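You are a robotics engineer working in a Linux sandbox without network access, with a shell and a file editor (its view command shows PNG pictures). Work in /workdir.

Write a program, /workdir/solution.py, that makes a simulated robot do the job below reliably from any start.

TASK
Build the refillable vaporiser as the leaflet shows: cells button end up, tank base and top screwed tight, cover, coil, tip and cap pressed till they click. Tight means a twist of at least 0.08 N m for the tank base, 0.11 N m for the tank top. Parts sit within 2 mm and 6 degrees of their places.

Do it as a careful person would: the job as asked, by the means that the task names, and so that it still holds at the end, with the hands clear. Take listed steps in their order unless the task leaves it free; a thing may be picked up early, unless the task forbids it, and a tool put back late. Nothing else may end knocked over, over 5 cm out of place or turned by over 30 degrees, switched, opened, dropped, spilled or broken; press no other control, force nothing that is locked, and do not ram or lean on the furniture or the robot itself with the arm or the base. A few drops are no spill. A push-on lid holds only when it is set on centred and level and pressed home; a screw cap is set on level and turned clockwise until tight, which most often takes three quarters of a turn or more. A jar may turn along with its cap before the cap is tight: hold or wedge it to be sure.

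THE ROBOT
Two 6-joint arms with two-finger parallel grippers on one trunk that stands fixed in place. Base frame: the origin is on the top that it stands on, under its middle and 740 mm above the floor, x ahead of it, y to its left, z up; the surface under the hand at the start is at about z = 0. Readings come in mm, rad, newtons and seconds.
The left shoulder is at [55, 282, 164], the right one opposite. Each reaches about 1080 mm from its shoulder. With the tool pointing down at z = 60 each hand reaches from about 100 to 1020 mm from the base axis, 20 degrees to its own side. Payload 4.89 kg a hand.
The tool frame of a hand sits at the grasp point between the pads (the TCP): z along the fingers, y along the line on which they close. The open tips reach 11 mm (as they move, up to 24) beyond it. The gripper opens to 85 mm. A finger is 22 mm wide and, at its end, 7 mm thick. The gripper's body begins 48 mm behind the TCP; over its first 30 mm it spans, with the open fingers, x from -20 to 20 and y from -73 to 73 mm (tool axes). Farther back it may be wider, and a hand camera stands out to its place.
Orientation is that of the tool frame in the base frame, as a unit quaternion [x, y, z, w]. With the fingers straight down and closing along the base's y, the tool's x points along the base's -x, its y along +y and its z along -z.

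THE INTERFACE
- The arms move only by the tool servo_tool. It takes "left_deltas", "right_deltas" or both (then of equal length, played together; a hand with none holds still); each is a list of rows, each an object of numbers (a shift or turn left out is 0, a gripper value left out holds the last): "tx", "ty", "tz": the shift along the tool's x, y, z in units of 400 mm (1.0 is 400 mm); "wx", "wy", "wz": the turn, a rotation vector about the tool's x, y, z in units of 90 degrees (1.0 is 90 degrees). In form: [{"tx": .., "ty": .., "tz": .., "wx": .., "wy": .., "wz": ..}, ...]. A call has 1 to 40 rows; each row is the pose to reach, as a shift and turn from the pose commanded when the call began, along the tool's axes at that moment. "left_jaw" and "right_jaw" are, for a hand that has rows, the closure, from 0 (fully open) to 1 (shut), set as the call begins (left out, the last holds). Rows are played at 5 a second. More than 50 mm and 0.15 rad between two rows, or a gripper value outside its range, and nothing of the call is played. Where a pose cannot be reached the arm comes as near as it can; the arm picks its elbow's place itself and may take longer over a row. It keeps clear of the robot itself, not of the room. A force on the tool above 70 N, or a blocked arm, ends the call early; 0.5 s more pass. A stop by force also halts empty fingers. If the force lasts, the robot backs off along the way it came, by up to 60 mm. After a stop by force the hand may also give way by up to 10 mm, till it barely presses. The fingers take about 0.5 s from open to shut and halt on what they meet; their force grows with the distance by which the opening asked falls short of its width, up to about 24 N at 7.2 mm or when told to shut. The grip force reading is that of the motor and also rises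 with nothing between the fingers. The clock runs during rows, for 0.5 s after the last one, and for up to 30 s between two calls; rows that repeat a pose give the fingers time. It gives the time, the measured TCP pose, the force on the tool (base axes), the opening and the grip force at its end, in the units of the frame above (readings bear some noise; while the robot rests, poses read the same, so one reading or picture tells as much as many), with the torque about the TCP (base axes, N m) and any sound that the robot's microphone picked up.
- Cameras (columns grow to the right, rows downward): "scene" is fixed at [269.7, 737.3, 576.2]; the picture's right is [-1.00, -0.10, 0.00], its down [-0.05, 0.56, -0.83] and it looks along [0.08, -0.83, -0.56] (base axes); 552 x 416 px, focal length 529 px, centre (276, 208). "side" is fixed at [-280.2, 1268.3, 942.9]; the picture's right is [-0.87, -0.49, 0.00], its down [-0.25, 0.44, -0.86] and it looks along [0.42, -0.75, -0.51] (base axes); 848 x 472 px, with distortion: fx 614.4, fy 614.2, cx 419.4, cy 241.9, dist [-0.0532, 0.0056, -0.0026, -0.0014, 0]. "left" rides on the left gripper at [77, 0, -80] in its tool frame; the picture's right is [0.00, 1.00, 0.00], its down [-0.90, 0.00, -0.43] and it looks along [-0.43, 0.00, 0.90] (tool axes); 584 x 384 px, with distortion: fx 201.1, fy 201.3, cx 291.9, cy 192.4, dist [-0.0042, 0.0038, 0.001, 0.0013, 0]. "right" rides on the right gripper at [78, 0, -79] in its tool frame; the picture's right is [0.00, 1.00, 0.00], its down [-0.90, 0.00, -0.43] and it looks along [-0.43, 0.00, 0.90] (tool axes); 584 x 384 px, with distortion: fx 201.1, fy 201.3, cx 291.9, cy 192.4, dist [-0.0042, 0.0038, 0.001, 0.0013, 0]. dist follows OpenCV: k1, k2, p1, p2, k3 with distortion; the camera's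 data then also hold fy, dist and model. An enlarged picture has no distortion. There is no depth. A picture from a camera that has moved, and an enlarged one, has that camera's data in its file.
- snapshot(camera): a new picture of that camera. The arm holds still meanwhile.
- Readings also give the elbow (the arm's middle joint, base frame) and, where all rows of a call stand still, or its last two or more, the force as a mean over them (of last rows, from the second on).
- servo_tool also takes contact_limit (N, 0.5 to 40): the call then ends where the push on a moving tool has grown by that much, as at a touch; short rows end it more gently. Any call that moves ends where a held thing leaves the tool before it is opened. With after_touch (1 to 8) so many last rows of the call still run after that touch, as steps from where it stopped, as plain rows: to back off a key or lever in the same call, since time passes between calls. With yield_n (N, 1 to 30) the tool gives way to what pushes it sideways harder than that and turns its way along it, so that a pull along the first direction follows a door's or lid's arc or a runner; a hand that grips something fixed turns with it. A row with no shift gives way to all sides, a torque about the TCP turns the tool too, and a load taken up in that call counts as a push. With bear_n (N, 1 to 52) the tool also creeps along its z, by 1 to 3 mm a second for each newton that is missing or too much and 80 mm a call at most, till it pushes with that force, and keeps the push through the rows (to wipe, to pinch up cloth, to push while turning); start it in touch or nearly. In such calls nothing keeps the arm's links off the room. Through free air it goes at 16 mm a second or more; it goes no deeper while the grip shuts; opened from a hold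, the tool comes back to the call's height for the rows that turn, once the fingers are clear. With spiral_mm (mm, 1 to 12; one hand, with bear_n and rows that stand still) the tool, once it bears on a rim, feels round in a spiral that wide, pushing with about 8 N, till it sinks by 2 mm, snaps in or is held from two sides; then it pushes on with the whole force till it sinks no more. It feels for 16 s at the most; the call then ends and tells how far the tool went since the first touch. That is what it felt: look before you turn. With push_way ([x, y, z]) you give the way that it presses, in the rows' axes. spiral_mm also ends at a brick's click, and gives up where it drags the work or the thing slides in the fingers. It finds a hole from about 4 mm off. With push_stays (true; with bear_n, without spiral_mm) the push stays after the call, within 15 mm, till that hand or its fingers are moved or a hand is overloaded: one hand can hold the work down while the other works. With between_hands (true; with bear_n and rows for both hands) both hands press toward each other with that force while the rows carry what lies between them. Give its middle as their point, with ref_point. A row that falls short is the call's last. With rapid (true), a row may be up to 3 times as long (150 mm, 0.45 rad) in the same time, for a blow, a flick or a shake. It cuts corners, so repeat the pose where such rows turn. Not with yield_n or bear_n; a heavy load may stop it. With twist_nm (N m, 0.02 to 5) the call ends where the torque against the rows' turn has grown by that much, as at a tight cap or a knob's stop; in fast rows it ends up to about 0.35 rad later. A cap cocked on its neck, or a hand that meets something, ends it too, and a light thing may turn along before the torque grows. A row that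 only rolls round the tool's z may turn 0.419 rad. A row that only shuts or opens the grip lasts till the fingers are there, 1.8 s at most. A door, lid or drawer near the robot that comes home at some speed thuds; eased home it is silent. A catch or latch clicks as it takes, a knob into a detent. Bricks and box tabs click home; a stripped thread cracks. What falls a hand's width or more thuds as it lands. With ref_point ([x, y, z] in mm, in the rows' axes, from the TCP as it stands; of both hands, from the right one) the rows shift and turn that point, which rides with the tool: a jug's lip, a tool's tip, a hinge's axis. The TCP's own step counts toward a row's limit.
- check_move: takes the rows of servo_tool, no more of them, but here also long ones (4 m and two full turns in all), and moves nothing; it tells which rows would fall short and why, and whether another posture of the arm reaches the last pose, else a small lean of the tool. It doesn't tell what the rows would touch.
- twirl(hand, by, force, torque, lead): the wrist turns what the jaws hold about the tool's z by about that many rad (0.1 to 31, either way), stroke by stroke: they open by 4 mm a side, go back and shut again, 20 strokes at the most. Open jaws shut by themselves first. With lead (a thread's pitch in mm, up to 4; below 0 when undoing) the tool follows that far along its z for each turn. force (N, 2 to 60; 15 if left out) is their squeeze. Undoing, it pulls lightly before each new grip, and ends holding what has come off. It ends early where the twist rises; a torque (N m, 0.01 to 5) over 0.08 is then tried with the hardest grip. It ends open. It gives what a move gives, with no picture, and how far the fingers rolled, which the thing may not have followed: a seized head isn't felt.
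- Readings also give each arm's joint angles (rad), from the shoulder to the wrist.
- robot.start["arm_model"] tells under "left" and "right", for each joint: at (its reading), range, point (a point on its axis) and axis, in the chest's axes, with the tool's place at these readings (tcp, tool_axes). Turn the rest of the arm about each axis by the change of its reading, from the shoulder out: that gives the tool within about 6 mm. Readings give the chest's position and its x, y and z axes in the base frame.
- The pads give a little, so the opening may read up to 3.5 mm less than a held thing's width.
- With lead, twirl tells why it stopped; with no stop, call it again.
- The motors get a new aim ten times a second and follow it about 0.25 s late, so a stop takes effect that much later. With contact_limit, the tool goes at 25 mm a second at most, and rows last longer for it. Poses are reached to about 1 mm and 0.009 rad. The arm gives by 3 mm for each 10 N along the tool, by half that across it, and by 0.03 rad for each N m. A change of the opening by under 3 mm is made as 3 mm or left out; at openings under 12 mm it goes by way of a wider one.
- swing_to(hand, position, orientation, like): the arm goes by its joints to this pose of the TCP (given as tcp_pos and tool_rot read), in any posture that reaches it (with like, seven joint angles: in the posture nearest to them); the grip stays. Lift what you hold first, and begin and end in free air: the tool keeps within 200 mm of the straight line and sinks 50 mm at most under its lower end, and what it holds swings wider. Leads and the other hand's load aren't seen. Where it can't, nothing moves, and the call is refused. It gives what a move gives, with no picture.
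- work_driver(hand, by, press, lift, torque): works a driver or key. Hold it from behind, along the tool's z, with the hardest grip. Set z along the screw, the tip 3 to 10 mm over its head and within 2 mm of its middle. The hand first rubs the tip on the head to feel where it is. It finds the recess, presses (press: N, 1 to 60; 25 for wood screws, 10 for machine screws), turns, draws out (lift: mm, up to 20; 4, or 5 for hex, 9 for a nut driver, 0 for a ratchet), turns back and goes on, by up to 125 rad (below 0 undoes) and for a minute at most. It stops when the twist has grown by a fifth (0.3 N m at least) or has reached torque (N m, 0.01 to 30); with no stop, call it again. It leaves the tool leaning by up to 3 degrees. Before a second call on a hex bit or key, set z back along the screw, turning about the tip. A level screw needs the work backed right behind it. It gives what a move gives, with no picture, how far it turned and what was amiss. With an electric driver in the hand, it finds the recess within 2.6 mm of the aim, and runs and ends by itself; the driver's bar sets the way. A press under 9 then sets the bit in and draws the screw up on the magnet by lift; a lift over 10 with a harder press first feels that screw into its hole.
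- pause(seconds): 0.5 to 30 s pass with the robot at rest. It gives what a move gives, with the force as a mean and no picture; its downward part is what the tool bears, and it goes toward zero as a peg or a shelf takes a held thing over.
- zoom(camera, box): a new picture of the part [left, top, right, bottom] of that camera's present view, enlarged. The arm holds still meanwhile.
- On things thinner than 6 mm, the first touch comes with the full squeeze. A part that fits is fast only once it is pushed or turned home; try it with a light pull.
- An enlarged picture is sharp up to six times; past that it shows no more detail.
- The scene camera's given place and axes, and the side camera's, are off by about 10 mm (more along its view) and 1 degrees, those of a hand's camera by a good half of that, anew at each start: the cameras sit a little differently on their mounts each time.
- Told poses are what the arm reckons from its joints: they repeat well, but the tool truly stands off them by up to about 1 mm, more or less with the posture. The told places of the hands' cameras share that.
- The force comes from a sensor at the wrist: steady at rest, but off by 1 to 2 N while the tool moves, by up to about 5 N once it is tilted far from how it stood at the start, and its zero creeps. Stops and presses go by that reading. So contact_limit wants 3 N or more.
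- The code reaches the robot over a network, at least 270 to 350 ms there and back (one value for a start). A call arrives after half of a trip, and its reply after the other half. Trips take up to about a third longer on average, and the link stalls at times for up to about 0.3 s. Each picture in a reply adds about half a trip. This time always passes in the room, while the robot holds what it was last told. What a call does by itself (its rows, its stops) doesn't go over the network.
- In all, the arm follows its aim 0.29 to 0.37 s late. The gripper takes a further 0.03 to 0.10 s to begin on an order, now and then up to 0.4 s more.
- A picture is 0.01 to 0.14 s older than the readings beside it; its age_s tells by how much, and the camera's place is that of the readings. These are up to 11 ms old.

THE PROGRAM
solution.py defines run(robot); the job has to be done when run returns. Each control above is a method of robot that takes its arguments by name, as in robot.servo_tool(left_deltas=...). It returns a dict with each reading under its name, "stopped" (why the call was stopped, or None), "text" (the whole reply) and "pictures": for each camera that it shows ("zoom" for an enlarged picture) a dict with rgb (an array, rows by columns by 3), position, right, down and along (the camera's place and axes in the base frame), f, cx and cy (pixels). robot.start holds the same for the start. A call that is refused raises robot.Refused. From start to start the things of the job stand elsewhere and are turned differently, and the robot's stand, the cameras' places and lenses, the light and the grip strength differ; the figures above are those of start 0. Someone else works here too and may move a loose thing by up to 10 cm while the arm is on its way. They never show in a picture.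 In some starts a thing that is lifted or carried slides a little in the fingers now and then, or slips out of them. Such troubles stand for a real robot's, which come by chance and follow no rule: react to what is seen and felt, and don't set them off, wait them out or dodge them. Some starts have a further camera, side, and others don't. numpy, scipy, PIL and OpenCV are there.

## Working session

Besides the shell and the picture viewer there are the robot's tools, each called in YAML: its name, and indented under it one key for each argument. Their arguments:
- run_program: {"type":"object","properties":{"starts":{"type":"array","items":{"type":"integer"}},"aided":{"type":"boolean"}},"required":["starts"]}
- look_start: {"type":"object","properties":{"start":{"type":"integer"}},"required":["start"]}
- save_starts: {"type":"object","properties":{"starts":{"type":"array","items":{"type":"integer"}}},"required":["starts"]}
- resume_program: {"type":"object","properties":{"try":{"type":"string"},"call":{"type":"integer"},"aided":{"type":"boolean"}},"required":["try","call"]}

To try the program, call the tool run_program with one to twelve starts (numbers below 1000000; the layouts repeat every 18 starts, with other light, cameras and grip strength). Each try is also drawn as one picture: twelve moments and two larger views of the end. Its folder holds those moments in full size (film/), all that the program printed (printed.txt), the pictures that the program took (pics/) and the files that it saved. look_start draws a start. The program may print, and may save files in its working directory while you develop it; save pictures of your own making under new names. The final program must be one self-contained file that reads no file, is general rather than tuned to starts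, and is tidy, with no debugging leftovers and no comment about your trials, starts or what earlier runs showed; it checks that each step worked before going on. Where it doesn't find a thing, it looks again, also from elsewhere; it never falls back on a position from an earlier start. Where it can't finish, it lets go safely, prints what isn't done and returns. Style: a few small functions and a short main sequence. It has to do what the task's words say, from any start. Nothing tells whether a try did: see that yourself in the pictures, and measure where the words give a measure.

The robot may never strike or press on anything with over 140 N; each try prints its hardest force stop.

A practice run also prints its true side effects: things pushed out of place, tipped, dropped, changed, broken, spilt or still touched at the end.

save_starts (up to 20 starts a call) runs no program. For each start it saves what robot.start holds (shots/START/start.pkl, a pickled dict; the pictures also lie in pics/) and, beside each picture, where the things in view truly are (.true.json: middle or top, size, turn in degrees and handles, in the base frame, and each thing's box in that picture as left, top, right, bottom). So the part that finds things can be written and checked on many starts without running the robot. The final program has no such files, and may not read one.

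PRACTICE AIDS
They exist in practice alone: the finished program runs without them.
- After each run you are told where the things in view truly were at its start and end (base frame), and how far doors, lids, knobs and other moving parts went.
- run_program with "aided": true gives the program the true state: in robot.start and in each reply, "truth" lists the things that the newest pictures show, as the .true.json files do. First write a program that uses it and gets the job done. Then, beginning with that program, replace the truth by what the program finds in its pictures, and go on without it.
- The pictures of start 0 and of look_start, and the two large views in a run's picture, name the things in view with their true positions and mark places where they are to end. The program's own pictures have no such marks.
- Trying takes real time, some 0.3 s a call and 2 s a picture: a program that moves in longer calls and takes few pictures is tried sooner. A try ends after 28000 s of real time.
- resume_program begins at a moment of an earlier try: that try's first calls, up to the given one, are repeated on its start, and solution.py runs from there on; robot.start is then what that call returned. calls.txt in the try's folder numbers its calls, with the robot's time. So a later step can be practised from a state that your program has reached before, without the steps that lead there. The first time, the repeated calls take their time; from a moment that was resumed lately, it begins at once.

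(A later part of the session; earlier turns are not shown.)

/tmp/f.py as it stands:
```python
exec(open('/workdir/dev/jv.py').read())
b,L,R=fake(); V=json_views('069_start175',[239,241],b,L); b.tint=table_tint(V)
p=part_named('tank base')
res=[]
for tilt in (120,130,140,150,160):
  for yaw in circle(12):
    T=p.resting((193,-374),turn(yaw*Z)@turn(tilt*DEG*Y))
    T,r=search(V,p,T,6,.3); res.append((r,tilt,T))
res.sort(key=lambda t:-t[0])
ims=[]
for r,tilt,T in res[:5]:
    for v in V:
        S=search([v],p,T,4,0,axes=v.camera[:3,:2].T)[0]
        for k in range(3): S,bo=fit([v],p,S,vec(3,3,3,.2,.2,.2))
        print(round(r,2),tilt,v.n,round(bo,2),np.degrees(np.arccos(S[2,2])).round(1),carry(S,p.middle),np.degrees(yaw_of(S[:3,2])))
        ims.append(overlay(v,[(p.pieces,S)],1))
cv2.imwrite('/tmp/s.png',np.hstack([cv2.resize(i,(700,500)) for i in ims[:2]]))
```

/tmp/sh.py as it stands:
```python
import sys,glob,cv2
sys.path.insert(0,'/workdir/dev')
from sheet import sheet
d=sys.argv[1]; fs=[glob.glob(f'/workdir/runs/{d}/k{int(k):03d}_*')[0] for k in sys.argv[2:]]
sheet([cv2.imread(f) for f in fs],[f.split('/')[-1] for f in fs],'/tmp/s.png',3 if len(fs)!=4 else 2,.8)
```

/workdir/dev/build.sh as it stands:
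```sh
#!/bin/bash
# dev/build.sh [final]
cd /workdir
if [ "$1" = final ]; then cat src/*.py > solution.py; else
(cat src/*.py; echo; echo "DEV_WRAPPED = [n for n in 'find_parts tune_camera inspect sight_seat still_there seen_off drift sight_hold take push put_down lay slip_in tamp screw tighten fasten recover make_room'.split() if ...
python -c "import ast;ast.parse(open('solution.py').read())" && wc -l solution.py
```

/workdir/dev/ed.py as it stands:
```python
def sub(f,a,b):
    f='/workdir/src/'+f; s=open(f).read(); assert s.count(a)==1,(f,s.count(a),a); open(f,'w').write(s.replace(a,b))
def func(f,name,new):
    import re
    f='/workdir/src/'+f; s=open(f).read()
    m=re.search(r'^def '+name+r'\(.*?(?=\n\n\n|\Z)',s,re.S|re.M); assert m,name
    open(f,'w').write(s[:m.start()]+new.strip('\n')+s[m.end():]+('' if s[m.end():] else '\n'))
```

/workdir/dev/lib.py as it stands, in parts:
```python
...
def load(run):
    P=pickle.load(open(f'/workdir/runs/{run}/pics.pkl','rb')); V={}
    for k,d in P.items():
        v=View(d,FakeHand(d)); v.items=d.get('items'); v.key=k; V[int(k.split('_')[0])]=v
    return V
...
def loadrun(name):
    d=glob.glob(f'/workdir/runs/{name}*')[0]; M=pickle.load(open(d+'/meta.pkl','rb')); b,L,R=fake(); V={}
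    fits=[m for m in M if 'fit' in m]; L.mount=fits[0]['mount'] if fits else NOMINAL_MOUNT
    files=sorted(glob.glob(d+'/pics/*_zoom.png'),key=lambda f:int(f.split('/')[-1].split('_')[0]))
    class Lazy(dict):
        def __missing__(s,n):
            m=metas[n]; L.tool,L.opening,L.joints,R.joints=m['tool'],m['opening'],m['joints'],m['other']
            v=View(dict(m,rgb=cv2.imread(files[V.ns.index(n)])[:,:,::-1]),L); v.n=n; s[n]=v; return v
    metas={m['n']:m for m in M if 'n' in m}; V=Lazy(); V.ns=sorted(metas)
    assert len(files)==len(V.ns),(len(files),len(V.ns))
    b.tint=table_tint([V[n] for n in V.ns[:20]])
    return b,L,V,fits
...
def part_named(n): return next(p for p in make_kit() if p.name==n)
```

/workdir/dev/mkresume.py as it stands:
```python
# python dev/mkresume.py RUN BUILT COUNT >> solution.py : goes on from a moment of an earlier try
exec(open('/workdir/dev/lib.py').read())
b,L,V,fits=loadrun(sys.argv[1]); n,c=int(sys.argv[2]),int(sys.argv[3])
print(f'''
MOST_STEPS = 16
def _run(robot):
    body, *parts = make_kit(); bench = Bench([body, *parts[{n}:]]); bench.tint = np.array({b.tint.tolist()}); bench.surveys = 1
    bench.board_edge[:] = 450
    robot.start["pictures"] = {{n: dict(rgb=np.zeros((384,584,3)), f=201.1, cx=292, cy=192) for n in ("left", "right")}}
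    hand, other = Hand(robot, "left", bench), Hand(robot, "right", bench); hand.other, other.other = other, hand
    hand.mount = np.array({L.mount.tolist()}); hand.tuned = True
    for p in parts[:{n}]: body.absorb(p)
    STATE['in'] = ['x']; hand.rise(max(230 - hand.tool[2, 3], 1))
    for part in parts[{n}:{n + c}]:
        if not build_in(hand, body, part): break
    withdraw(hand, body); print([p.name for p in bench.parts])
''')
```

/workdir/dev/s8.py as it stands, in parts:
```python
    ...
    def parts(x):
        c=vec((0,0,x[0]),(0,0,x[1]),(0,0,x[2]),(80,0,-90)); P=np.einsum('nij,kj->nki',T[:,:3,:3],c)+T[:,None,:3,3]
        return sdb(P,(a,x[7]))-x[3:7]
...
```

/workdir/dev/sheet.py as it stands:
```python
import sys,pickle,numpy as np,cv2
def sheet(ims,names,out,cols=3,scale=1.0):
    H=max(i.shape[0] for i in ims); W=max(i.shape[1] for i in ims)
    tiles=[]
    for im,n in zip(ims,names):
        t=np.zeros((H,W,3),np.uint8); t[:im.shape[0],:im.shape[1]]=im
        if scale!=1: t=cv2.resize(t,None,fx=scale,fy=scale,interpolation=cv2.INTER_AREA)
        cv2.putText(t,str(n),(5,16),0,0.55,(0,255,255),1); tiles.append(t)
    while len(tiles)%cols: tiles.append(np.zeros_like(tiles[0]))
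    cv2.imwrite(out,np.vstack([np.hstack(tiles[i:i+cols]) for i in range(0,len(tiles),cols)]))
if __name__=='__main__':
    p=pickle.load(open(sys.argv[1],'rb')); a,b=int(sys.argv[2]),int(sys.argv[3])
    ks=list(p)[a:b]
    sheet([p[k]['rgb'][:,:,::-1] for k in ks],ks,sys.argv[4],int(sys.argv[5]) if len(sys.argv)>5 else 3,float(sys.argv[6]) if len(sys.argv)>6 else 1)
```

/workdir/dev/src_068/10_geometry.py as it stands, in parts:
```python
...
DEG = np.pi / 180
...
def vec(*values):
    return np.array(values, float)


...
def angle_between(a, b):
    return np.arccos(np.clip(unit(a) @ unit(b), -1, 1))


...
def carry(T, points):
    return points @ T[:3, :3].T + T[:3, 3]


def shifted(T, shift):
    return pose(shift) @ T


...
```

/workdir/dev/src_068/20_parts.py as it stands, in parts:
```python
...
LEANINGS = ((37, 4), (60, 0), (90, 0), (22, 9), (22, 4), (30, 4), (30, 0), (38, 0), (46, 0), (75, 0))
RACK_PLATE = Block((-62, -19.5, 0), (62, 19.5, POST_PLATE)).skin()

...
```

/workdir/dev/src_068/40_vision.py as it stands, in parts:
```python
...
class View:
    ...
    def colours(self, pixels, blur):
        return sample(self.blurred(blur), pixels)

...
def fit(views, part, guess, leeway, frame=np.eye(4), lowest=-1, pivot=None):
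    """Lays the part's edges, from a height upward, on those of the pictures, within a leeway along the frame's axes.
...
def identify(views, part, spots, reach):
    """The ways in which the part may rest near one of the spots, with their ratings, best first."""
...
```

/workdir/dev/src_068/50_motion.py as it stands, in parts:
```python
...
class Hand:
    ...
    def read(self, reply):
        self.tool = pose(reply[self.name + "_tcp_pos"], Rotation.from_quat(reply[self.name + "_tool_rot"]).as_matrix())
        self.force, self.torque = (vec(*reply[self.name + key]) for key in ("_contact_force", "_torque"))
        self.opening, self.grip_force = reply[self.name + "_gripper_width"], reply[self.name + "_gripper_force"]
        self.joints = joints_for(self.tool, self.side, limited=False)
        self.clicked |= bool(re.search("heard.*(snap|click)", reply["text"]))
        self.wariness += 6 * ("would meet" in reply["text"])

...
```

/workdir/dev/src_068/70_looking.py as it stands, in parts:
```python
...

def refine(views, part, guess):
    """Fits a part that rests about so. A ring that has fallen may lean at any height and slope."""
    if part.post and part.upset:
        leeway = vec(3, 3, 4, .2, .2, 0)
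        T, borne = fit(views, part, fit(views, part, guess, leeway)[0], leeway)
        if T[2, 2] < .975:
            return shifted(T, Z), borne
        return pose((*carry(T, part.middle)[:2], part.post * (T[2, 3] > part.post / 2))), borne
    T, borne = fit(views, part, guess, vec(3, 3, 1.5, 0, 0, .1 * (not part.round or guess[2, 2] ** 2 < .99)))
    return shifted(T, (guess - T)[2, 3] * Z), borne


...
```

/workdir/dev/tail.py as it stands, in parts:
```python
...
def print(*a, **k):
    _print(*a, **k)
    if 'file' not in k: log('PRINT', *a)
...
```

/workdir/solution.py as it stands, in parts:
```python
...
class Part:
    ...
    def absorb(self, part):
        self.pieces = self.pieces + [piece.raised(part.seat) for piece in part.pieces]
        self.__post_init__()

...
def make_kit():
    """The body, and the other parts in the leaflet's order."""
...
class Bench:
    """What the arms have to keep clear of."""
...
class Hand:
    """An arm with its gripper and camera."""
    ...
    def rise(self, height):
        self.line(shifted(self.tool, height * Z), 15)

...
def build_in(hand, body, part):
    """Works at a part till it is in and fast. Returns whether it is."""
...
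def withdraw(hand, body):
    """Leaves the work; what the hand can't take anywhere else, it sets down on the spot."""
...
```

View /tmp/s.png

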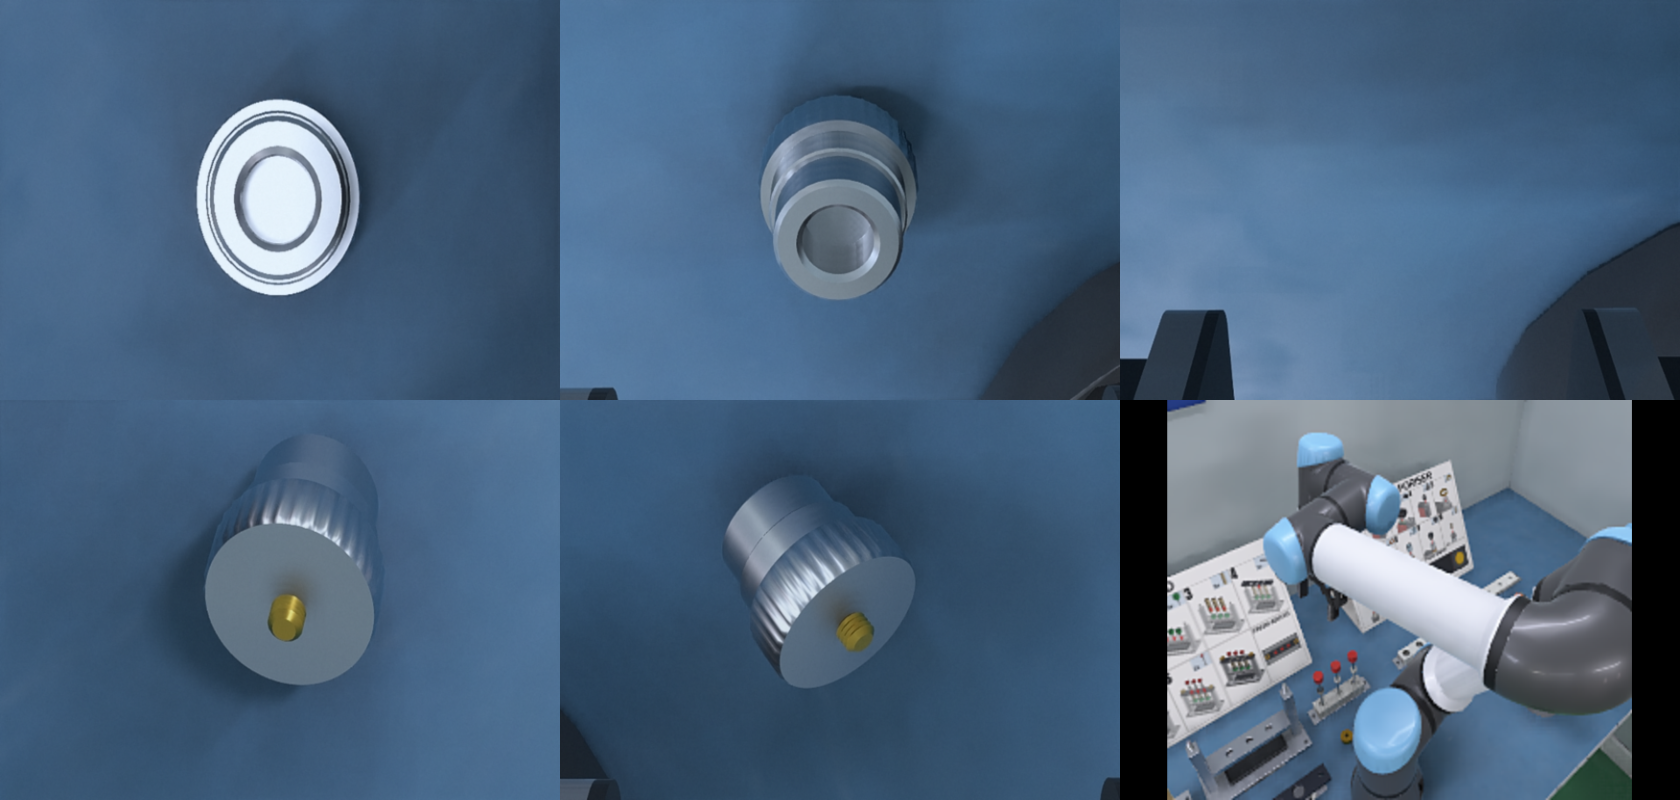

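```bash
cd /workdir; grep -n "def table_tint" -A8 src/45_chart.py; sed -i 's/b.tint=table_tint(V)/b.tint=np.median([np.array(tints(v.rgb)[:2]).reshape(2,-1) for v in V[:1]][0],1)/' /tmp/f.py; python /tmp/f.py
```

```text
19:def table_tint(views):
20-    points = grid(10)[18:48, 45:105]
21-    pixels = [(view, (seen := view.project(points))[view.shows_freely(seen)]) for view in views]
22-    return np.median(np.vstack([sample(np.dstack(tints(view.rgb)[:2]), at) for view, at in pixels]), 0)
23-
24-
25-def table_behind(views, points):
26-    """How clearly any view sees the table through each point; NaN where none shows the point."""
27-    return np.fmax.reduce(gather(views, "table", points))
0.17 160 239 0.43 163.4 [ 193.38 -373.37   21.3 ] 140.65794688037852
0.17 160 241 0.37 161.5 [ 196.17 -378.39   20.29] 150.5473719693633
0.16 160 239 0.44 163.4 [ 193.99 -372.77   21.41] 127.32125771084473
0.16 160 241 0.38 161.5 [ 196.11 -378.51   20.06] 150.58937751714095
0.15 140 239 0.59 137.5 [ 190.13 -369.43   29.95] 133.46586649765746
0.15 140 241 0.44 138.0 [ 194.1  -373.06   21.8 ] 126.7334677411387
0.14 150 239 0.37 146.6 [ 190.7  -371.26   22.32] 141.40221971283003
0.14 150 241 0.32 147.2 [ 192.92 -374.67   21.37] 141.3393047470952
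0.14 140 239 0.56 137.7 [ 190.12 -369.42   30.11] 133.29598980506745
0.14 140 241 0.6 138.7 [ 195.16 -369.54   31.38] 132.3232880798456
```

View /tmp/s.png

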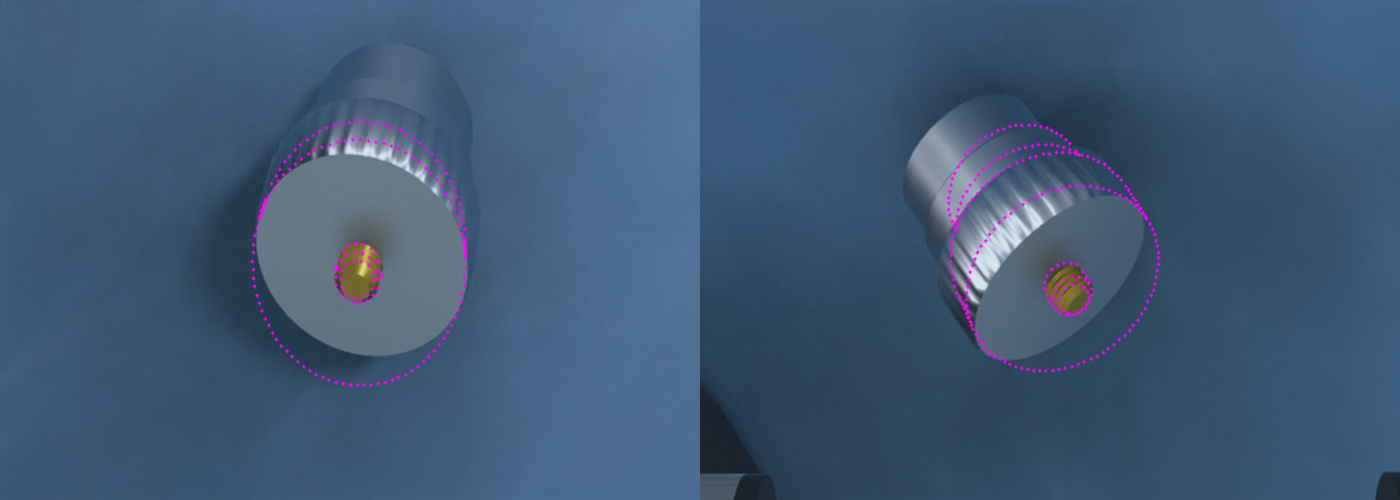

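```bash
cd /workdir; python - <<'E'
import sys; sys.path.insert(0,'dev')
from ed import sub, func
func('70_looking.py','measure','''def refine_aslant(views, part, guess):
    """Fits a part that has come to rest on an edge, or against something. A slope that it usually rests at doesn't count."""
    T, borne = fit_freely(views, part, guess)
    unusual = abs(angle_between(T[:3, 2], Z) / DEG - vec(*part.tilts)).min() > 10
    return shifted(T, max(-carry(T, part.skin)[:, 2].min(), 0) * Z), .9 * borne * unusual


def measure(views, part, point):
    """The pose of a part that close views show near a point, or None. Its edges count far more than its colours."""
    found, ways = [(0, None)], [(part, refine)]
    if part.upset and part.round and not part.post:
        ways.append((replace(part, tilts=SLANTS), refine_aslant))
    for model, refined in ways:
        for guess, rating in identify(views, model, [point], 13)[:10]:
            if rating > .05:
                T, borne = refined(views, part, guess)
                if borne ** 2 * rating > .015:
                    found.append((borne ** 20 * rating, T))
    return max(found, key=lambda pair: pair[0])[1]
''')
sub('70_looking.py','''def refine(views, part, guess):''','''def fit_freely(views, part, guess):
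    """Fits a round part at any height and slope."""
    leeway = vec(3, 3, 4, .2, .2, 0)
    return fit(views, part, fit(views, part, guess, leeway)[0], leeway)


def refine(views, part, guess):''')
sub('70_looking.py','''        leeway = vec(3, 3, 4, .2, .2, 0)
        T, borne = fit(views, part, fit(views, part, guess, leeway)[0], leeway)
''','''        T, borne = fit_freely(views, part, guess)
''')
sub('20_parts.py','''RACK_PLATE = Block''','''SLANTS = (22, 45, 68, 112, 135, 158)   # tilts between those at which round parts usually rest
RACK_PLATE = Block''')
E
sed -n 1,30p src/10_geometry.py; grep -n "def angle_between" -A3 src/10_geometry.py; cat dev/chk.py; ls -d runs/06[0-3]* runs/059* | tr '\n' ' '
```

```text
"""Builds the refillable vaporiser of the leaflet. Lengths are in mm, angles in rad."""
import copy
import itertools
import re
import time
from dataclasses import dataclass, field
from functools import cached_property, lru_cache

import cv2
import numpy as np
from numpy.linalg import inv, norm
from scipy import ndimage
from scipy.optimize import least_squares
from scipy.spatial import cKDTree
from scipy.spatial.transform import Rotation

X, Y, Z = np.eye(3)
DEG = np.pi / 180


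class Setback(Exception):
    """A step went wrong in a way that a new look and a new try may mend."""


SETBACKS = Setback, ValueError, IndexError      # the latter two where pictures leave nothing to reckon with


# ------------------------------------------------------------------ geometry

def vec(*values):
46:def angle_between(a, b):
47-    return np.arccos(np.clip(unit(a) @ unit(b), -1, 1))
48-
49-
import sys,re,glob
for d in sorted(sum((glob.glob(f'/workdir/runs/{a}*') for a in sys.argv[1:]),[])):
    L=open(d+'/log.txt').read().split('\n'); out=[]; mode=None
    for i,l in enumerate(L):
        if l.startswith('TIGHTEN'):
            tz=[]; idle=None
            for m in L[i+1:]:
                if not m.startswith('   #'): break
                t=float(re.search(r'Tz (\S+)',m).group(1))
                if 'seconds' in m: idle=t
                elif 'bear=' in m: tz.append(t-idle)
                elif tz: break
            out.append(f"{l.split()[2]}:{len(tz)}:"+','.join(f'{x*100:.0f}' for x in tz[-4:]))
        if 'heard' in l and 'snap' in l: out.append('snap'+(re.search(r'bear=(\d+)',l).group(1) if 'bear=' in l else '?'))
        elif 'heard' in l: out.append(re.search(r'heard: (\w+)',l).group(1))
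        if 'search seen_off' in l: out.append('seal '+l.split('ring ')[1].split(' n')[0].replace(' off',''))
    print(d.split('/')[-1],re.sub(r' +',' ',' '.join(out)))
runs/059_start112 runs/059_start113 runs/059_start116 runs/059_start118 runs/059_start120 runs/059_start122 runs/059_start128 runs/059_start133 runs/060_start126 runs/060_start127 runs/060_start129 runs/060_start130 runs/060_start131 runs/060_start134 runs/060_start137 runs/060_start139 runs/061_start131 runs/062_start131 runs/063_start146 runs/063_start147 runs/063_start149 runs/063_start151 runs/063_start153 runs/063_start154 runs/063_start156 runs/063_start160 
```

```bash
cd /workdir; sed -i 's/from dataclasses import dataclass, field/from dataclasses import dataclass, field, replace/' src/10_geometry.py; cat > dev/slant.py <<'E'
exec(open('/workdir/dev/lib.py').read())
import os
_ra=refine_aslant; _r=refine; seen={}
def refine_aslant(*a):
    r=_ra(*a); seen.setdefault('a',[]).append(r); return r
def refine(*a):
    r=_r(*a); seen.setdefault('r',[]).append(r); return r
tl=lambda T: np.degrees(np.arccos(np.clip(T[2,2],-1,1)))
for run in sys.argv[1:]:
    b,L,V,fits=loadrun(run); M=pickle.load(open(glob.glob(f'/workdir/runs/{run}*')[0]+'/meta.pkl','rb'))
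    for m in M:
        if m.get('identify')!='measure': continue
        p=part_named(m['part'])
        if not p.round or p.post: continue
        p.upset=True; seen.clear(); t0=time.process_time()
        T=measure([V[n] for n in m['views']],p,vec(*m['spots'][0]))
        best=lambda k: max(seen.get(k,[(np.eye(4),0)]),key=lambda r:r[1])
        a,r=best('a'),best('r')
        odd=T is not None and abs(tl(T)-vec(*p.tilts)).min()>1
        tr=min((t for _,t in m['truth']),key=lambda t:norm(vec(*t['centre'])-m['spots'][0]),default=None)
        print(run,m['views'][0],p.name,f"reg {tl(r[0]):.0f}:{r[1]:.2f} odd {tl(a[0]):.0f}:{a[1]:.2f}",'ODD' if odd else 'NONE' if T is None else '', tr and tr.get('tilt'), f'{time.process_time()-t0:.0f}s',flush=True)
E
export OMP_NUM_THREADS=1 OPENBLAS_NUM_THREADS=1
(timeout 560 python dev/slant.py 063_start146 063_start147 063_start149 063_start151 > /tmp/sa.txt 2>&1 &
timeout 560 python dev/slant.py 063_start153 063_start154 063_start156 063_start160 > /tmp/sb.txt 2>&1; wait); cat /tmp/sa.txt /tmp/sb.txt | sed 's/063_start//' | awk '{print}' | cut -c1-80
```

```text
146 65 drip tip reg 90:0.54 odd 77:0.40  90 5s
146 95 tube reg 0:0.65 odd 159:0.30  0 2s
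146 110 coil reg 90:0.79 odd 70:0.39  90 3s
146 124 first cell reg 0:0.91 odd 23:0.41  0 4s
146 138 tank base reg 0:0.78 odd 69:0.31  0 7s
146 152 second cell reg 0:0.94 odd 160:0.35  0 3s
146 166 tank top reg 0:0.55 odd 10:0.37  0 6s
146 181 dust cap reg 0:0.87 odd 49:0.34  0 4s
146 236 first cell reg 0:0.85 odd 160:0.34  0 3s
146 264 second cell reg 0:0.88 odd 160:0.38  0 2s
146 321 tank base reg 0:0.77 odd 43:0.30  0 5s
146 428 coil reg 90:0.78 odd 69:0.39  90 3s
146 448 coil reg 0:0.85 odd 20:0.38  0 2s
146 1190 tube reg 0:0.64 odd 155:0.32  180 2s
146 1208 tank top reg 63:0.55 odd 49:0.32  62 6s
146 1226 tank top reg 0:0.78 odd 46:0.28  62 6s
146 1244 drip tip reg 180:0.81 odd 161:0.39  180 5s
146 1262 drip tip reg 90:0.60 odd 142:0.31  180 4s
146 1280 drip tip reg 0:0.84 odd 154:0.30  180 5s
146 1329 drip tip reg 0:0.78 odd 42:0.32  180 4s
146 1347 dust cap reg 0:0.84 odd 46:0.32  0 4s
147 81 coil reg 90:0.70 odd 76:0.31  90 3s
147 95 tank top reg 0:0.71 odd 24:0.30  0 6s
147 110 drip tip reg 90:0.87 odd 79:0.37  90 5s
147 141 tank base reg 0:0.66 odd 67:0.27  0 7s
147 171 dust cap reg 0:0.88 odd 26:0.32  0 4s
147 226 first cell reg 0:0.78 odd 159:0.25  0 3s
147 254 second cell reg 0:0.77 odd 23:0.34  0 3s
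147 391 tank base reg 0:0.69 odd 50:0.26  0 7s
147 805 coil reg 90:0.69 odd 43:0.29  90 3s
147 823 coil reg 90:0.71 odd 68:0.37  90 3s
147 841 coil reg 0:0.64 odd 20:0.33  0 2s
147 1032 tube reg 0:0.53 odd 155:0.25  0 2s
147 1050 tank top reg 63:0.45 odd 110:0.27  64 6s
147 1068 tank top reg 63:0.39 odd 110:0.26  64 6s
147 1086 tank top reg 0:0.77 odd 29:0.31  0 6s
147 1104 drip tip reg 180:0.60 odd 161:0.36  180 4s
147 1123 drip tip reg 90:0.89 odd 69:0.36  90 5s
147 1141 drip tip reg 0:0.78 odd 13:0.38  0 4s
147 1159 dust cap reg 180:0.71 odd 162:0.39  180 4s
147 1177 dust cap reg 90:0.83 odd 20:0.28  90 4s
147 1195 dust cap reg 0:0.65 odd 27:0.29  0 4s
149 80 drip tip reg 90:0.86 odd 110:0.37  90 4s
149 95 tank base reg 0:0.77 odd 67:0.30  0 7s
149 109 dust cap reg 0:0.86 odd 163:0.31  0 4s
149 124 tube reg 0:0.67 odd 159:0.28  0 3s
149 155 tank top reg 0:0.79 odd 46:0.26  0 6s
149 167 first cell reg 0:0.74 odd 22:0.36  0 2s
149 182 coil reg 90:0.65 odd 80:0.37  90 3s
149 249 first cell reg 0:0.84 odd 24:0.35  0 3s
149 277 second cell reg 0:0.90 odd 20:0.34  0 3s
149 333 second cell reg 0:0.91 odd 24:0.33  0 3s
149 411 tank base reg 0:0.66 odd 43:0.27  0 6s
149 561 coil reg 90:0.83 odd 114:0.39  90 3s
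149 581 coil reg 0:0.79 odd 20:0.37  0 2s
149 679 tube reg 90:0.41 odd 66:0.36  90 4s
149 699 tube reg 90:0.45 odd 40:0.25  90 4s
149 754 tube reg 0:0.64 odd 22:0.26  90 1s
149 785 tank top reg 63:0.54 odd 51:0.31  62 5s
149 832 tank top reg 63:0.45 odd 18:0.30  62 4s
149 879 tank top reg 63:0.48 odd 47:0.30  62 6s
149 926 tank top reg 63:0.46 odd 17:0.29  62 6s
149 973 tank top reg 63:0.52 odd 44:0.29  62 6s
149 1020 tank top reg 63:0.51 odd 50:0.31  62 6s
149 1067 tank top reg 63:0.54 odd 42:0.29  62 6s
149 1111 drip tip reg 90:0.83 odd 144:0.35  90 5s
149 1129 drip tip reg 0:0.77 odd 62:0.31  0 4s
149 1147 dust cap reg 0:0.89 odd 26:0.31  0 4s
151 62 tube reg 0:0.62 odd 141:0.27  0 2s
151 77 coil reg 90:0.80 odd 70:0.38  90 3s
151 108 dust cap reg 0:0.89 odd 42:0.29  0 4s
151 123 drip tip reg 90:0.84 odd 107:0.37  90 4s
151 137 tank base reg 0:0.66 odd 43:0.29  0 7s
151 152 tank top reg 0:0.73 odd 22:0.31  0 6s
151 207 first cell reg 0:0.85 odd 19:0.37  0 3s
151 235 second cell reg 0:0.84 odd 12:0.40  0 4s
151 294 tank base reg 0:0.75 odd 48:0.29  0 7s
151 394 coil reg 90:0.60 odd 78:0.41  90 3s
151 414 coil reg 90:0.73 odd 135:0.37  90 3s
151 434 coil reg 0:0.64 odd 19:0.33  90 2s
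151 836 tube reg 0:0.61 odd 20:0.25  180 1s
151 854 tank top reg 180:0.51 odd 159:0.32  0 6s
151 872 tank top reg 90:0.67 odd 159:0.31  90 6s
151 890 tank top reg 0:0.79 odd 28:0.33  0 6s
151 908 drip tip reg 0:0.86 odd 17:0.41  0 4s
151 926 dust cap reg 0:0.83 odd 12:0.31  0 4s
153 64 coil reg 90:0.77 odd 105:0.39  90 3s
153 79 dust cap reg 0:0.67 odd 26:0.32  0 4s
153 110 tank top reg 0:0.78 odd 21:0.31  0 7s
153 125 drip tip reg 90:0.85 odd 111:0.36  90 5s
153 198 first cell reg 0:0.85 odd 14:0.37  0 4s
153 226 second cell reg 90:0.73 odd 108:0.35  90 4s
153 246 second cell reg 90:0.79 odd 78:0.39  90 3s
153 266 second cell reg 0:0.86 odd 23:0.36  0 2s
153 343 tank base reg 0:0.75 odd 47:0.30  0 7s
153 448 coil reg 90:0.78 odd 68:0.42  90 2s
153 468 coil reg 0:0.73 odd 19:0.34  0 1s
153 597 tube reg 0:0.60 odd 20:0.24  0 1s
153 625 tank top reg 0:0.79 odd 29:0.32  0 6s
153 701 drip tip reg 90:0.59 odd 101:0.35  90 5s
153 721 drip tip reg 90:0.89 odd 112:0.39  90 5s
153 741 drip tip reg 0:0.53 odd 65:0.29  0 4s
153 770 dust cap reg 0:0.87 odd 25:0.35  0 4s
154 64 tube reg 0:0.69 odd 159:0.25  0 2s
154 94 coil reg 90:0.76 odd 70:0.38  90 3s
154 108 tank top reg 0:0.80 odd 20:0.32  0 6s
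154 123 drip tip reg 90:0.86 odd 77:0.39  90 4s
154 155 tank base reg 0:0.75 odd 48:0.30  0 7s
154 233 first cell reg 0:0.88 odd 20:0.35  0 4s
154 267 second cell reg 0:0.87 odd 17:0.34  0 4s
154 347 tank base reg 90:0.31 odd 67:0.27 NONE 0 7s
154 393 tank base reg 0:0.73 odd 67:0.28  0 7s
154 503 coil reg 90:0.78 odd 119:0.35  90 3s
154 523 coil reg 90:0.77 odd 68:0.36  90 3s
154 543 coil reg 0:0.75 odd 19:0.33  90 2s
154 625 tube reg 0:0.69 odd 159:0.26  0 2s
154 655 tank top reg 90:0.59 odd 160:0.26  90 6s
154 675 tank top reg 90:0.61 odd 156:0.26  90 6s
154 695 tank top reg 0:0.64 odd 47:0.26  0 6s
154 787 drip tip reg 90:0.86 odd 75:0.41  90 5s
154 842 drip tip reg 90:0.89 odd 112:0.39  90 4s
154 862 drip tip reg 90:0.85 odd 144:0.34  90 4s
154 882 drip tip reg 0:0.88 odd 41:0.33  0 4s
154 913 dust cap reg 0:0.88 odd 135:0.26  0 4s
156 65 dust cap reg 0:0.86 odd 50:0.30  0 4s
156 80 coil reg 90:0.59 odd 70:0.33  90 3s
156 94 tank top reg 0:0.68 odd 16:0.31  0 6s
156 108 first cell reg 0:0.88 odd 24:0.34  0 4s
156 153 tank base reg 0:0.74 odd 67:0.29  0 7s
156 161 drip tip reg 90:0.87 odd 67:0.34  90 4s
156 190 tube reg 0:0.65 odd 159:0.26  0 2s
156 246 first cell reg 0:0.86 odd 114:0.27  0 4s
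156 274 second cell reg 0:0.88 odd 25:0.35  0 3s
156 332 tank base reg 103:0.51 odd 68:0.25  100 7s
156 352 tank base reg 103:0.55 odd 67:0.31  100 7s
156 407 tank base reg 180:0.48 odd 166:0.33  180 6s
156 428 tank base reg 103:0.67 odd 68:0.30  102 7s
156 448 tank base reg 21:0.62 odd 42:0.29  21 6s
156 652 coil reg 90:0.83 odd 71:0.36  90 2s
156 672 coil reg 90:0.78 odd 110:0.39  90 3s
156 692 coil reg 0:0.65 odd 0:0.00  0 2s
156 791 tube reg 0:0.69 odd 156:0.26  0 1s
156 819 tank top reg 0:0.79 odd 29:0.32  0 4s
156 898 drip tip reg 90:0.85 odd 114:0.38  90 4s
156 918 drip tip reg 0:0.86 odd 160:0.29  0 5s
156 948 dust cap reg 180:0.65 odd 10:0.39  180 5s
156 971 dust cap reg 90:0.91 odd 33:0.34  90 4s
156 992 dust cap reg 0:0.92 odd 49:0.32  0 4s
160 80 coil reg 90:0.74 odd 111:0.33  90 3s
160 110 drip tip reg 90:0.74 odd 146:0.33  90 4s
160 125 tube reg 0:0.62 odd 23:0.22  0 1s
160 140 tank top reg 0:0.79 odd 20:0.28  0 6s
160 218 first cell reg 0:0.90 odd 118:0.25  0 3s
160 246 second cell reg 0:0.88 odd 26:0.34  0 3s
160 303 tank base reg 21:0.30 odd 41:0.24  0 7s
160 352 tank base reg 0:0.73 odd 67:0.25  0 7s
160 453 coil reg 90:0.77 odd 107:0.32  90 3s
160 473 coil reg 90:0.68 odd 68:0.35  90 3s
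160 529 coil reg 90:0.81 odd 68:0.40  90 3s
160 549 coil reg 0:0.76 odd 19:0.35  0 2s
160 615 tube reg 90:0.68 odd 116:0.32  90 4s
160 635 tube reg 0:0.59 odd 156:0.26  0 4s
160 663 tank top reg 180:0.56 odd 161:0.30  180 7s
160 683 tank top reg 90:0.55 odd 138:0.28  90 6s
160 703 tank top reg 0:0.80 odd 21:0.29  0 6s
160 780 drip tip reg 90:0.81 odd 134:0.26  90 4s
160 836 drip tip reg 90:0.87 odd 104:0.35  90 4s
160 857 drip tip reg 90:0.84 odd 72:0.34  90 4s
160 877 drip tip reg 0:0.81 odd 42:0.30  0 4s
160 909 dust cap reg 0:0.89 odd 28:0.29  0 4s
160 929 dust cap reg 0:0.49 odd 164:0.26  0 4s
```

```bash
cd /workdir; python - <<'E'
import sys; sys.path.insert(0,'dev')
from ed import sub, func
sub('70_looking.py',""".9 * borne * unusual""","""borne * (unusual and borne > .48)""")
sub('70_looking.py','''"""Fits a part that has come to rest on an edge, or against something. A slope that it usually rests at doesn't count."""''','''"""Fits a part that has come to rest on an edge or against something. Only a clear fit at an unusual slope counts."""''')
E
cat > dev/mkresume2.py <<'E'
# python dev/mkresume2.py BUILT COUNT >> solution.py : goes on from a moment of an earlier try, calibrating anew
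import sys
n,c=int(sys.argv[1]),int(sys.argv[2])
print(f'''
MOST_STEPS = 16
def _run(robot):
    body, *parts = make_kit(); bench = Bench([body, *parts[{n}:]])
    robot.start["pictures"] = {{n: dict(rgb=np.zeros((384,584,3)), f=201.1, cx=292, cy=192) for n in ("left", "right")}}
    hand, other = Hand(robot, "left", bench), Hand(robot, "right", bench); hand.other, other.other = other, hand
    for p in parts[:{n}]: body.absorb(p)
    STATE['in'] = ['x']; hand.rise(max(230 - hand.tool[2, 3], 1))
    for part in parts[{n}:{n + c}]:
        if not build_in(hand, body, part): break
    withdraw(hand, body); print([p.name for p in bench.parts])
''')
E
dev/build.sh; python dev/mkresume2.py 3 1 >> solution.py
```

```text
2004 solution.py
```

resume_program:
  try: "069_start175"
  call: 160
  aided: true

```text
start 175: the program ran to its end; ended at 992 s after 304 calls; force stops 0; side effects: none; picture: runs/070_start175/film.png
truly, at the start (base frame, mm): vaporiser body middle [146.0, 162.0, 38.0], turned -122.0 degrees; battery cell middle [324.0, 183.0, 33.0], turned -22.0 degrees; battery cell middle [230.0, 37.0, 33.0], turned 166.0 degrees; air ring middle [234.0, -129.0, 17.0], turned -90.0 degrees; seal ring middle [234.0, -181.0, 16.0], turned -90.0 degrees; tank tube middle [67.0, -92.0, 13.0], turned -34.0 degrees; cell cover middle [341.0, 278.0, 8.0], turned -141.0 degrees; tank base middle [144.0, -321.0, 15.0], turned -63.0 degrees; heating coil middle [206.0, -48.0, 6.0], turned -129.0 degrees; tank top middle [284.0, -45.0, 12.0], turned -86.0 degrees; drip tip middle [173.0, 44.0, 8.0], turned 41.0 degrees; dust cap middle [131.0, 57.0, 7.0], turned -89.0 degrees; leaflet middle [508.0, 615.0, 133.0], turned -90.0 degrees;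 leaflet middle [505.0, 41.0, 133.0], turned -90.0 degrees; dosing plunger middle [284.0, 444.0, 63.0], turned -90.0 degrees; dosing plunger middle [284.0, 400.0, 63.0], turned -90.0 degrees
truly, at the end (base frame, mm): vaporiser body middle [147.0, 162.0, 38.0], turned -122.0 degrees; battery cell middle [150.0, 165.0, 39.0], turned 21.0 degrees; battery cell middle [162.0, 185.0, 39.0], turned -166.0 degrees; air ring middle [234.0, -129.0, 17.0], turned -90.0 degrees; seal ring middle [234.0, -181.0, 16.0], turned -90.0 degrees; tank tube middle [67.0, -92.0, 13.0], turned -34.0 degrees; cell cover middle [156.0, 175.0, 68.0], turned -122.0 degrees; tank base middle [159.0, -351.0, 15.0], turned 176.0 degrees; heating coil middle [206.0, -48.0, 6.0], turned -129.0 degrees; tank top middle [284.0, -45.0, 12.0], turned -86.0 degrees; drip tip middle [173.0, 44.0, 8.0], turned 41.0 degrees; dust cap middle [131.0, 57.0, 7.0], turned -89.0 degrees; leaflet middle [505.0, 41.0, 133.0], turned -90.0 degrees; dosing plunger middle [284.0, 356.0, 63.0], turned -90.0 degrees
Setback: the tank base is not where it was seen
Setback: the tank base is not where it was seen
Setback: the tank base is not where it was seen
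Setback: the tank base is not where it was seen
['body', 'tank base', 'air ring', 'coil', 'seal ring', 'tube', 'tank top', 'drip tip', 'dust cap']
```

```bash
cd /workdir; grep -v "^   #" runs/070_start175/log.txt | grep -i "tank base\|PRINT\|calibrate" | cut -c1-260 | head -40
```

```text
  calibrate [ 233.7 -181.6   14. ] yaw 0.0 z[0.0, 0.0, 1.0] 5 mount [ 73.15  -1.62 -67.38]
  calibrate [ 233.8 -181.2   14. ] yaw 0.0 z[0.0, 0.0, 1.0] 17 mount [ 74.89  -1.68 -65.71]
  identify tank base 0.13 [ 194.  -377.2    0. ] yaw 0.0 z[0.0, 0.0, 1.0] (vs truth@58 [ 1.  -3.2 -2.8] tilt 139 yaw 177.0)
SIGHT_SEAT body tank base cpu 51
INSPECT tank base cpu 56
  identify tank base 0.10 [ 197.7 -378.7   30.5] yaw 180.0 z[0.0, 0.0, -1.0] (vs truth@69 [ 4.7 -4.7 -2.8] tilt 139 yaw 177.0)
  measure k[4, 5] tank base 180:0.19 0:0.15 21:0.18 21:0.15 21:0.14 None 
PRINT Setback: the tank base is not where it was seen
  identify tank base 0.13 [239.6 -99.9   0. ] yaw 0.0 z[0.0, 0.0, 1.0] (vs truth@105 [ 46.6 274.1  -2.8] tilt 139 yaw 177.0)
SIGHT_SEAT body tank base cpu 107
INSPECT tank base cpu 112
  identify tank base 0.05 [ 229.9 -106.8    0. ] yaw 0.0 z[0.0, 0.0, 1.0] (vs truth@115 [ 36.9 267.2  -2.8] tilt 139 yaw 177.0)
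  identify tank base 0.05 [ 224.7 -108.7    7.4] yaw 10.0 z[0.696, 0.122, 0.707] (vs truth@115 [ 42.3 267.1   0.2] tilt 139 yaw 177.0)
  measure k[10, 11] tank base 0:0.16 46:0.16 47:0.15 69:0.17 68:0.18 None 
PRINT Setback: the tank base is not where it was seen
  identify tank base 0.08 [287.  136.9   0. ] yaw 0.0 z[0.0, 0.0, 1.0] (vs truth@151 [ 94.  510.9  -2.8] tilt 139 yaw 177.0)
SIGHT_SEAT body tank base cpu 162
INSPECT tank base cpu 167
  identify tank base 0.04 [270.5 134.3   1.2] yaw 64.6 z[0.154, 0.324, 0.934] (vs truth@161 [ 79.8 513.3  -2.6] tilt 139 yaw 177.0)
  identify tank base 0.05 [279.9 151.3  12.2] yaw -88.6 z[0.022, -0.927, 0.375] (vs truth@161 [ 87.2 511.2  -0.1] tilt 139 yaw 177.0)
  measure k[16, 17] tank base 69:0.17 69:0.18 None 
PRINT Setback: the tank base is not where it was seen
  identify tank base 0.09 [276.4 449.2   0. ] yaw 0.0 z[0.0, 0.0, 1.0] (vs truth@197 [ 83.4 823.2  -2.8] tilt 139 yaw 177.0)
SIGHT_SEAT body tank base cpu 213
INSPECT tank base cpu 220
  identify tank base 0.05 [288.3 461.4   0. ] yaw 0.0 z[0.0, 0.0, 1.0] (vs truth@207 [ 95.3 835.4  -2.8] tilt 139 yaw 177.0)
  identify tank base 0.05 [294.1 462.7   7.4] yaw 177.9 z[-0.707, 0.025, 0.707] (vs truth@207 [ 90.4 837.1   0.2] tilt 139 yaw 177.0)
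  measure k[22, 23] tank base 0:0.13 None 
PRINT Setback: the tank base is not where it was seen
  identify tank base 0.08 [ 192.9 -378.     0. ] yaw 0.0 z[0.0, 0.0, 1.0] (vs truth@243 [-0.1 -4.  -2.8] tilt 139 yaw 177.0)
SIGHT_SEAT body tank base cpu 266
INSPECT tank base cpu 271
  identify tank base 0.06 [ 197.9 -379.1   30.5] yaw 180.0 z[0.0, 0.0, -1.0] (vs truth@254 [ 4.9 -5.1 -2.8] tilt 139 yaw 177.0)
  identify tank base 0.09 [ 200.4 -380.7   29. ] yaw -34.1 z[-0.585, 0.397, -0.707] (vs truth@254 [-1.5 -0.6  0.2] tilt 139 yaw 177.0)
  measure k[28, 29] tank base 180:0.22 0:0.14 138:0.45 139:0.49 154:0.34 153:0.36 136:0.32 135:0.35 157:0.23 157:0.24 [ 199.7 -380.9   29.8] yaw -26.0 z[-0.474, 0.461, -0.75] (vs truth@254 [-0.5  0.1  0.4] tilt 139 yaw 177.0)
PUSH tank base cpu 282
  identify tank base 0.19 [ 158.9 -351.1   30.5] yaw 180.0 z[0.0, 0.0, -1.0] (vs truth@304 [-0.1 -0.1  0.2] tilt 180 yaw 176.0)
PRINT ['body', 'tank base', 'air ring', 'coil', 'seal ring', 'tube', 'tank top', 'drip tip', 'dust cap']
```

```bash
cd /workdir; grep -n "measure k\[28" runs/070_start175/log.txt | cut -c1-20; grep -A14 "measure k\[28" runs/070_start175/log.txt | cut -c1-200 | tail -14; grep -n MOST_STEPS src/*.py; python /tmp/sh.py 070_start175 28 29
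```

```text
198:  measure k[28, 
   #255 check_move left hand would fall short: row 24 (row 24: the arm would meet the robot's body; short by 12.0 mm and 0.0 rad; no clear posture reaches the last pose 
   #256 check_move left hand would fall short: row 29 (row 29: the arm would meet the robot's body; short by 11.0 mm and 0.0 rad; no clear posture reaches the last pose 
   #257 check_move left hand would fall short: row 24 (row 24: the arm would meet the robot's body; short by 12.0 mm and 0.0 rad; no clear posture reaches the last pose 
   #258 check_move left hand would fall short: row 29 (row 29: the arm would meet the robot's body; short by 11.0 mm and 0.0 rad; no clear posture reaches the last pose 
   #259 check_move left hand would fall short: row 24 (row 24: the arm would meet the robot's body; short by 12.0 mm and 0.0 rad; no clear posture reaches the last pose 
   #260 check_move left hand would fall short: row 29 (row 29: the arm would meet the robot's body; short by 11.0 mm and 0.0 rad; no clear posture reaches the last pose 
   #261 check_move every row is in reach
  grasp building=False pitch 20>20 w 30.0 at [ 197.9 -376.8   35.1] yaw -208
   #262 check_move every row is in reach
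  push plan (array([ 227.1, -393.2,   32.3]), array([-0.3 ,  0.17, -0.94]), array([ 0.82, -0.46, -0.34]), array([-43.6,  24.4,   0. ]))
PUSH tank base cpu 282
   #263 t932 l8 jaw=9 p 239.1 -400.3 77.4 F -0.8 -0.2 2 Tz -0.02 w 8.8 0.0 
   #264 t935 l9 contact=4 p 227 -393 36.4 F -0.5 -0.4 2.4 Tz -0.02 w 8.8 0.2 
   #265 t938 l10 contact=3 p 226.2 -393.7 26.8 F -1 -0.7 2.8 Tz -0.04 w 8.8 0.1 stopped in row 10 changed by as much as was asked
src/50_motion.py:8:MOST_STEPS = 30
src/90_main.py:70:    for _ in range(MOST_STEPS):
```

View /tmp/s.png

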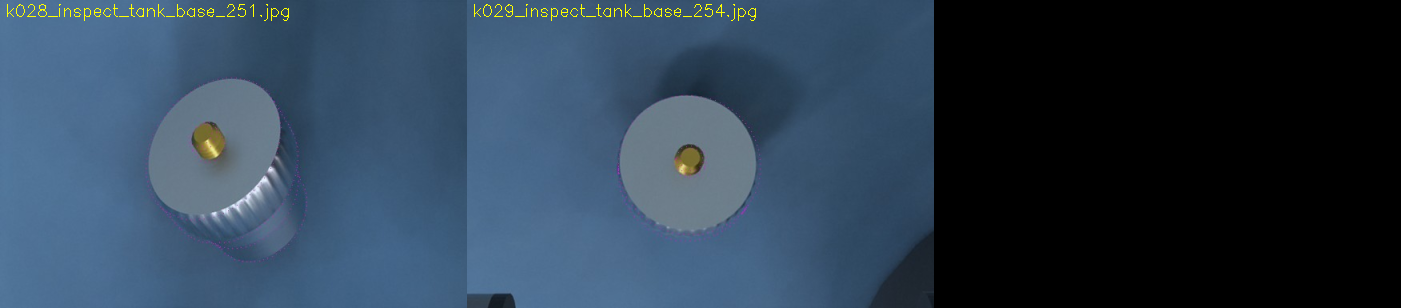

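```bash
cd /workdir; python - <<'E'
import sys; sys.path.insert(0,'dev')
from ed import sub, func
sub('70_looking.py',"""borne * (unusual and borne > .48)""","""borne * (unusual and borne > .42)""")
func('70_looking.py','measure','''def measure(views, part, point):
    """The pose of a part that close views show near a point, or None. Its edges count far more than its colours."""
    def fits(model, refined, least):
        guesses = [(guess, rating) for guess, rating in identify(views, model, [point], 13)[:10] if rating > .05]
        fitted = [(*refined(views, part, guess), rating) for guess, rating in guesses]
        return [(borne ** 20 * rating, borne, T) for T, borne, rating in fitted if borne ** 2 * rating > least]
    found = fits(part, refine, .015)
    if part.round and not part.post and all(borne < .5 for _, borne, _ in found):
        found += fits(replace(part, tilts=SLANTS), refine_aslant, 0)
    return max(found, key=lambda entry: entry[0], default=[None])[-1]
''')
E
dev/build.sh; python dev/mkresume.py 070_start175 3 1 >> solution.py
```

```text
2002 solution.py
Traceback (most recent call last):
  File "/workdir/dev/mkresume.py", line 3, in <module>
    b,L,V,fits=loadrun(sys.argv[1]); n,c=int(sys.argv[2]),int(sys.argv[3])
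               ~~~~~~~^^^^^^^^^^^^^
  File "<string>", line 64, in loadrun
AssertionError: (205, 204)
```

resume_program:
  try: "069_start175"
  call: 160
  aided: true

```text
start 175: the program crashed; ended at 333 s after 0 calls; force stops 0; side effects: none; picture: runs/071_start175/film.png
truly, at the start (base frame, mm): vaporiser body middle [146.0, 162.0, 38.0], turned -122.0 degrees; battery cell middle [324.0, 183.0, 33.0], turned -22.0 degrees; battery cell middle [230.0, 37.0, 33.0], turned 166.0 degrees; air ring middle [234.0, -129.0, 17.0], turned -90.0 degrees; seal ring middle [234.0, -181.0, 16.0], turned -90.0 degrees; tank tube middle [67.0, -92.0, 13.0], turned -34.0 degrees; cell cover middle [341.0, 278.0, 8.0], turned -141.0 degrees; tank base middle [144.0, -321.0, 15.0], turned -63.0 degrees; heating coil middle [206.0, -48.0, 6.0], turned -129.0 degrees; tank top middle [284.0, -45.0, 12.0], turned -86.0 degrees; drip tip middle [173.0, 44.0, 8.0], turned 41.0 degrees; dust cap middle [131.0, 57.0, 7.0], turned -89.0 degrees; leaflet middle [508.0, 615.0, 133.0], turned -90.0 degrees; leaflet middle [505.0, 41.0, 133.0], turned -90.0 degrees; dosing plunger middle [284.0, 444.0, 63.0], turned -90.0 degrees; dosing plunger middle [284.0, 400.0, 63.0], turned -90.0 degrees
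truly, at the end (base frame, mm): vaporiser body middle [147.0, 162.0, 38.0], turned -122.0 degrees; air ring middle [234.0, -129.0, 17.0], turned -90.0 degrees; seal ring middle [234.0, -181.0, 16.0], turned -90.0 degrees; tank tube middle [67.0, -92.0, 13.0], turned -34.0 degrees; cell cover middle [156.0, 175.0, 68.0], turned -122.0 degrees; tank base middle [193.0, -374.0, 18.0], turned 177.0 degrees; heating coil middle [206.0, -48.0, 6.0], turned -129.0 degrees; tank top middle [284.0, -45.0, 12.0], turned -86.0 degrees
Traceback (most recent call last):
  File "solution.py", line 2000, in run
    try: _run(robot)
         ~~~~^^^^^^^
  File "solution.py", line 1904, in run
    hand, other = Hand(robot, "left", bench), Hand(robot, "right", bench)
                  ~~~~^^^^^^^^^^^^^^^^^^^^^^
  File "solution.py", line 892, in __init__
    self.lens = robot.start["pictures"][name]
                ~~~~~~~~~~~~~~~~~~~~~~~^^^^^^
KeyError: 'left'
```

```bash
cd /workdir; sed -i 's/    assert len(files)==len(V.ns),(len(files),len(V.ns))/    files=files[len(files)-len(V.ns):]/' dev/lib.py; dev/build.sh; python dev/mkresume.py 070_start175 3 1 >> solution.py; tail -16 solution.py | cut -c1-150
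```

```text
2002 solution.py
    except Exception: log(traceback.format_exc()); raise
    finally: pickle.dump(META, open('meta.pkl', 'wb')); log('END cpu', time.process_time())

MOST_STEPS = 16
def _run(robot):
    body, *parts = make_kit(); bench = Bench([body, *parts[3:]]); bench.tint = np.array([-0.6043214797973633, 0.04445040225982666]); bench.surveys = 1
    bench.board_edge[:] = 450
    robot.start["pictures"] = {n: dict(rgb=np.zeros((384,584,3)), f=201.1, cx=292, cy=192) for n in ("left", "right")}
    hand, other = Hand(robot, "left", bench), Hand(robot, "right", bench); hand.other, other.other = other, hand
    hand.mount = np.array([[-0.0025887686325911383, -0.89959915369448, -0.43670889726354595, 74.89154143325598], [0.9999951266266046, -0.0030909173345
    for p in parts[:3]: body.absorb(p)
    STATE['in'] = ['x']; hand.rise(max(230 - hand.tool[2, 3], 1))
    for part in parts[3:4]:
        if not build_in(hand, body, part): break
    withdraw(hand, body); print([p.name for p in bench.parts])
```

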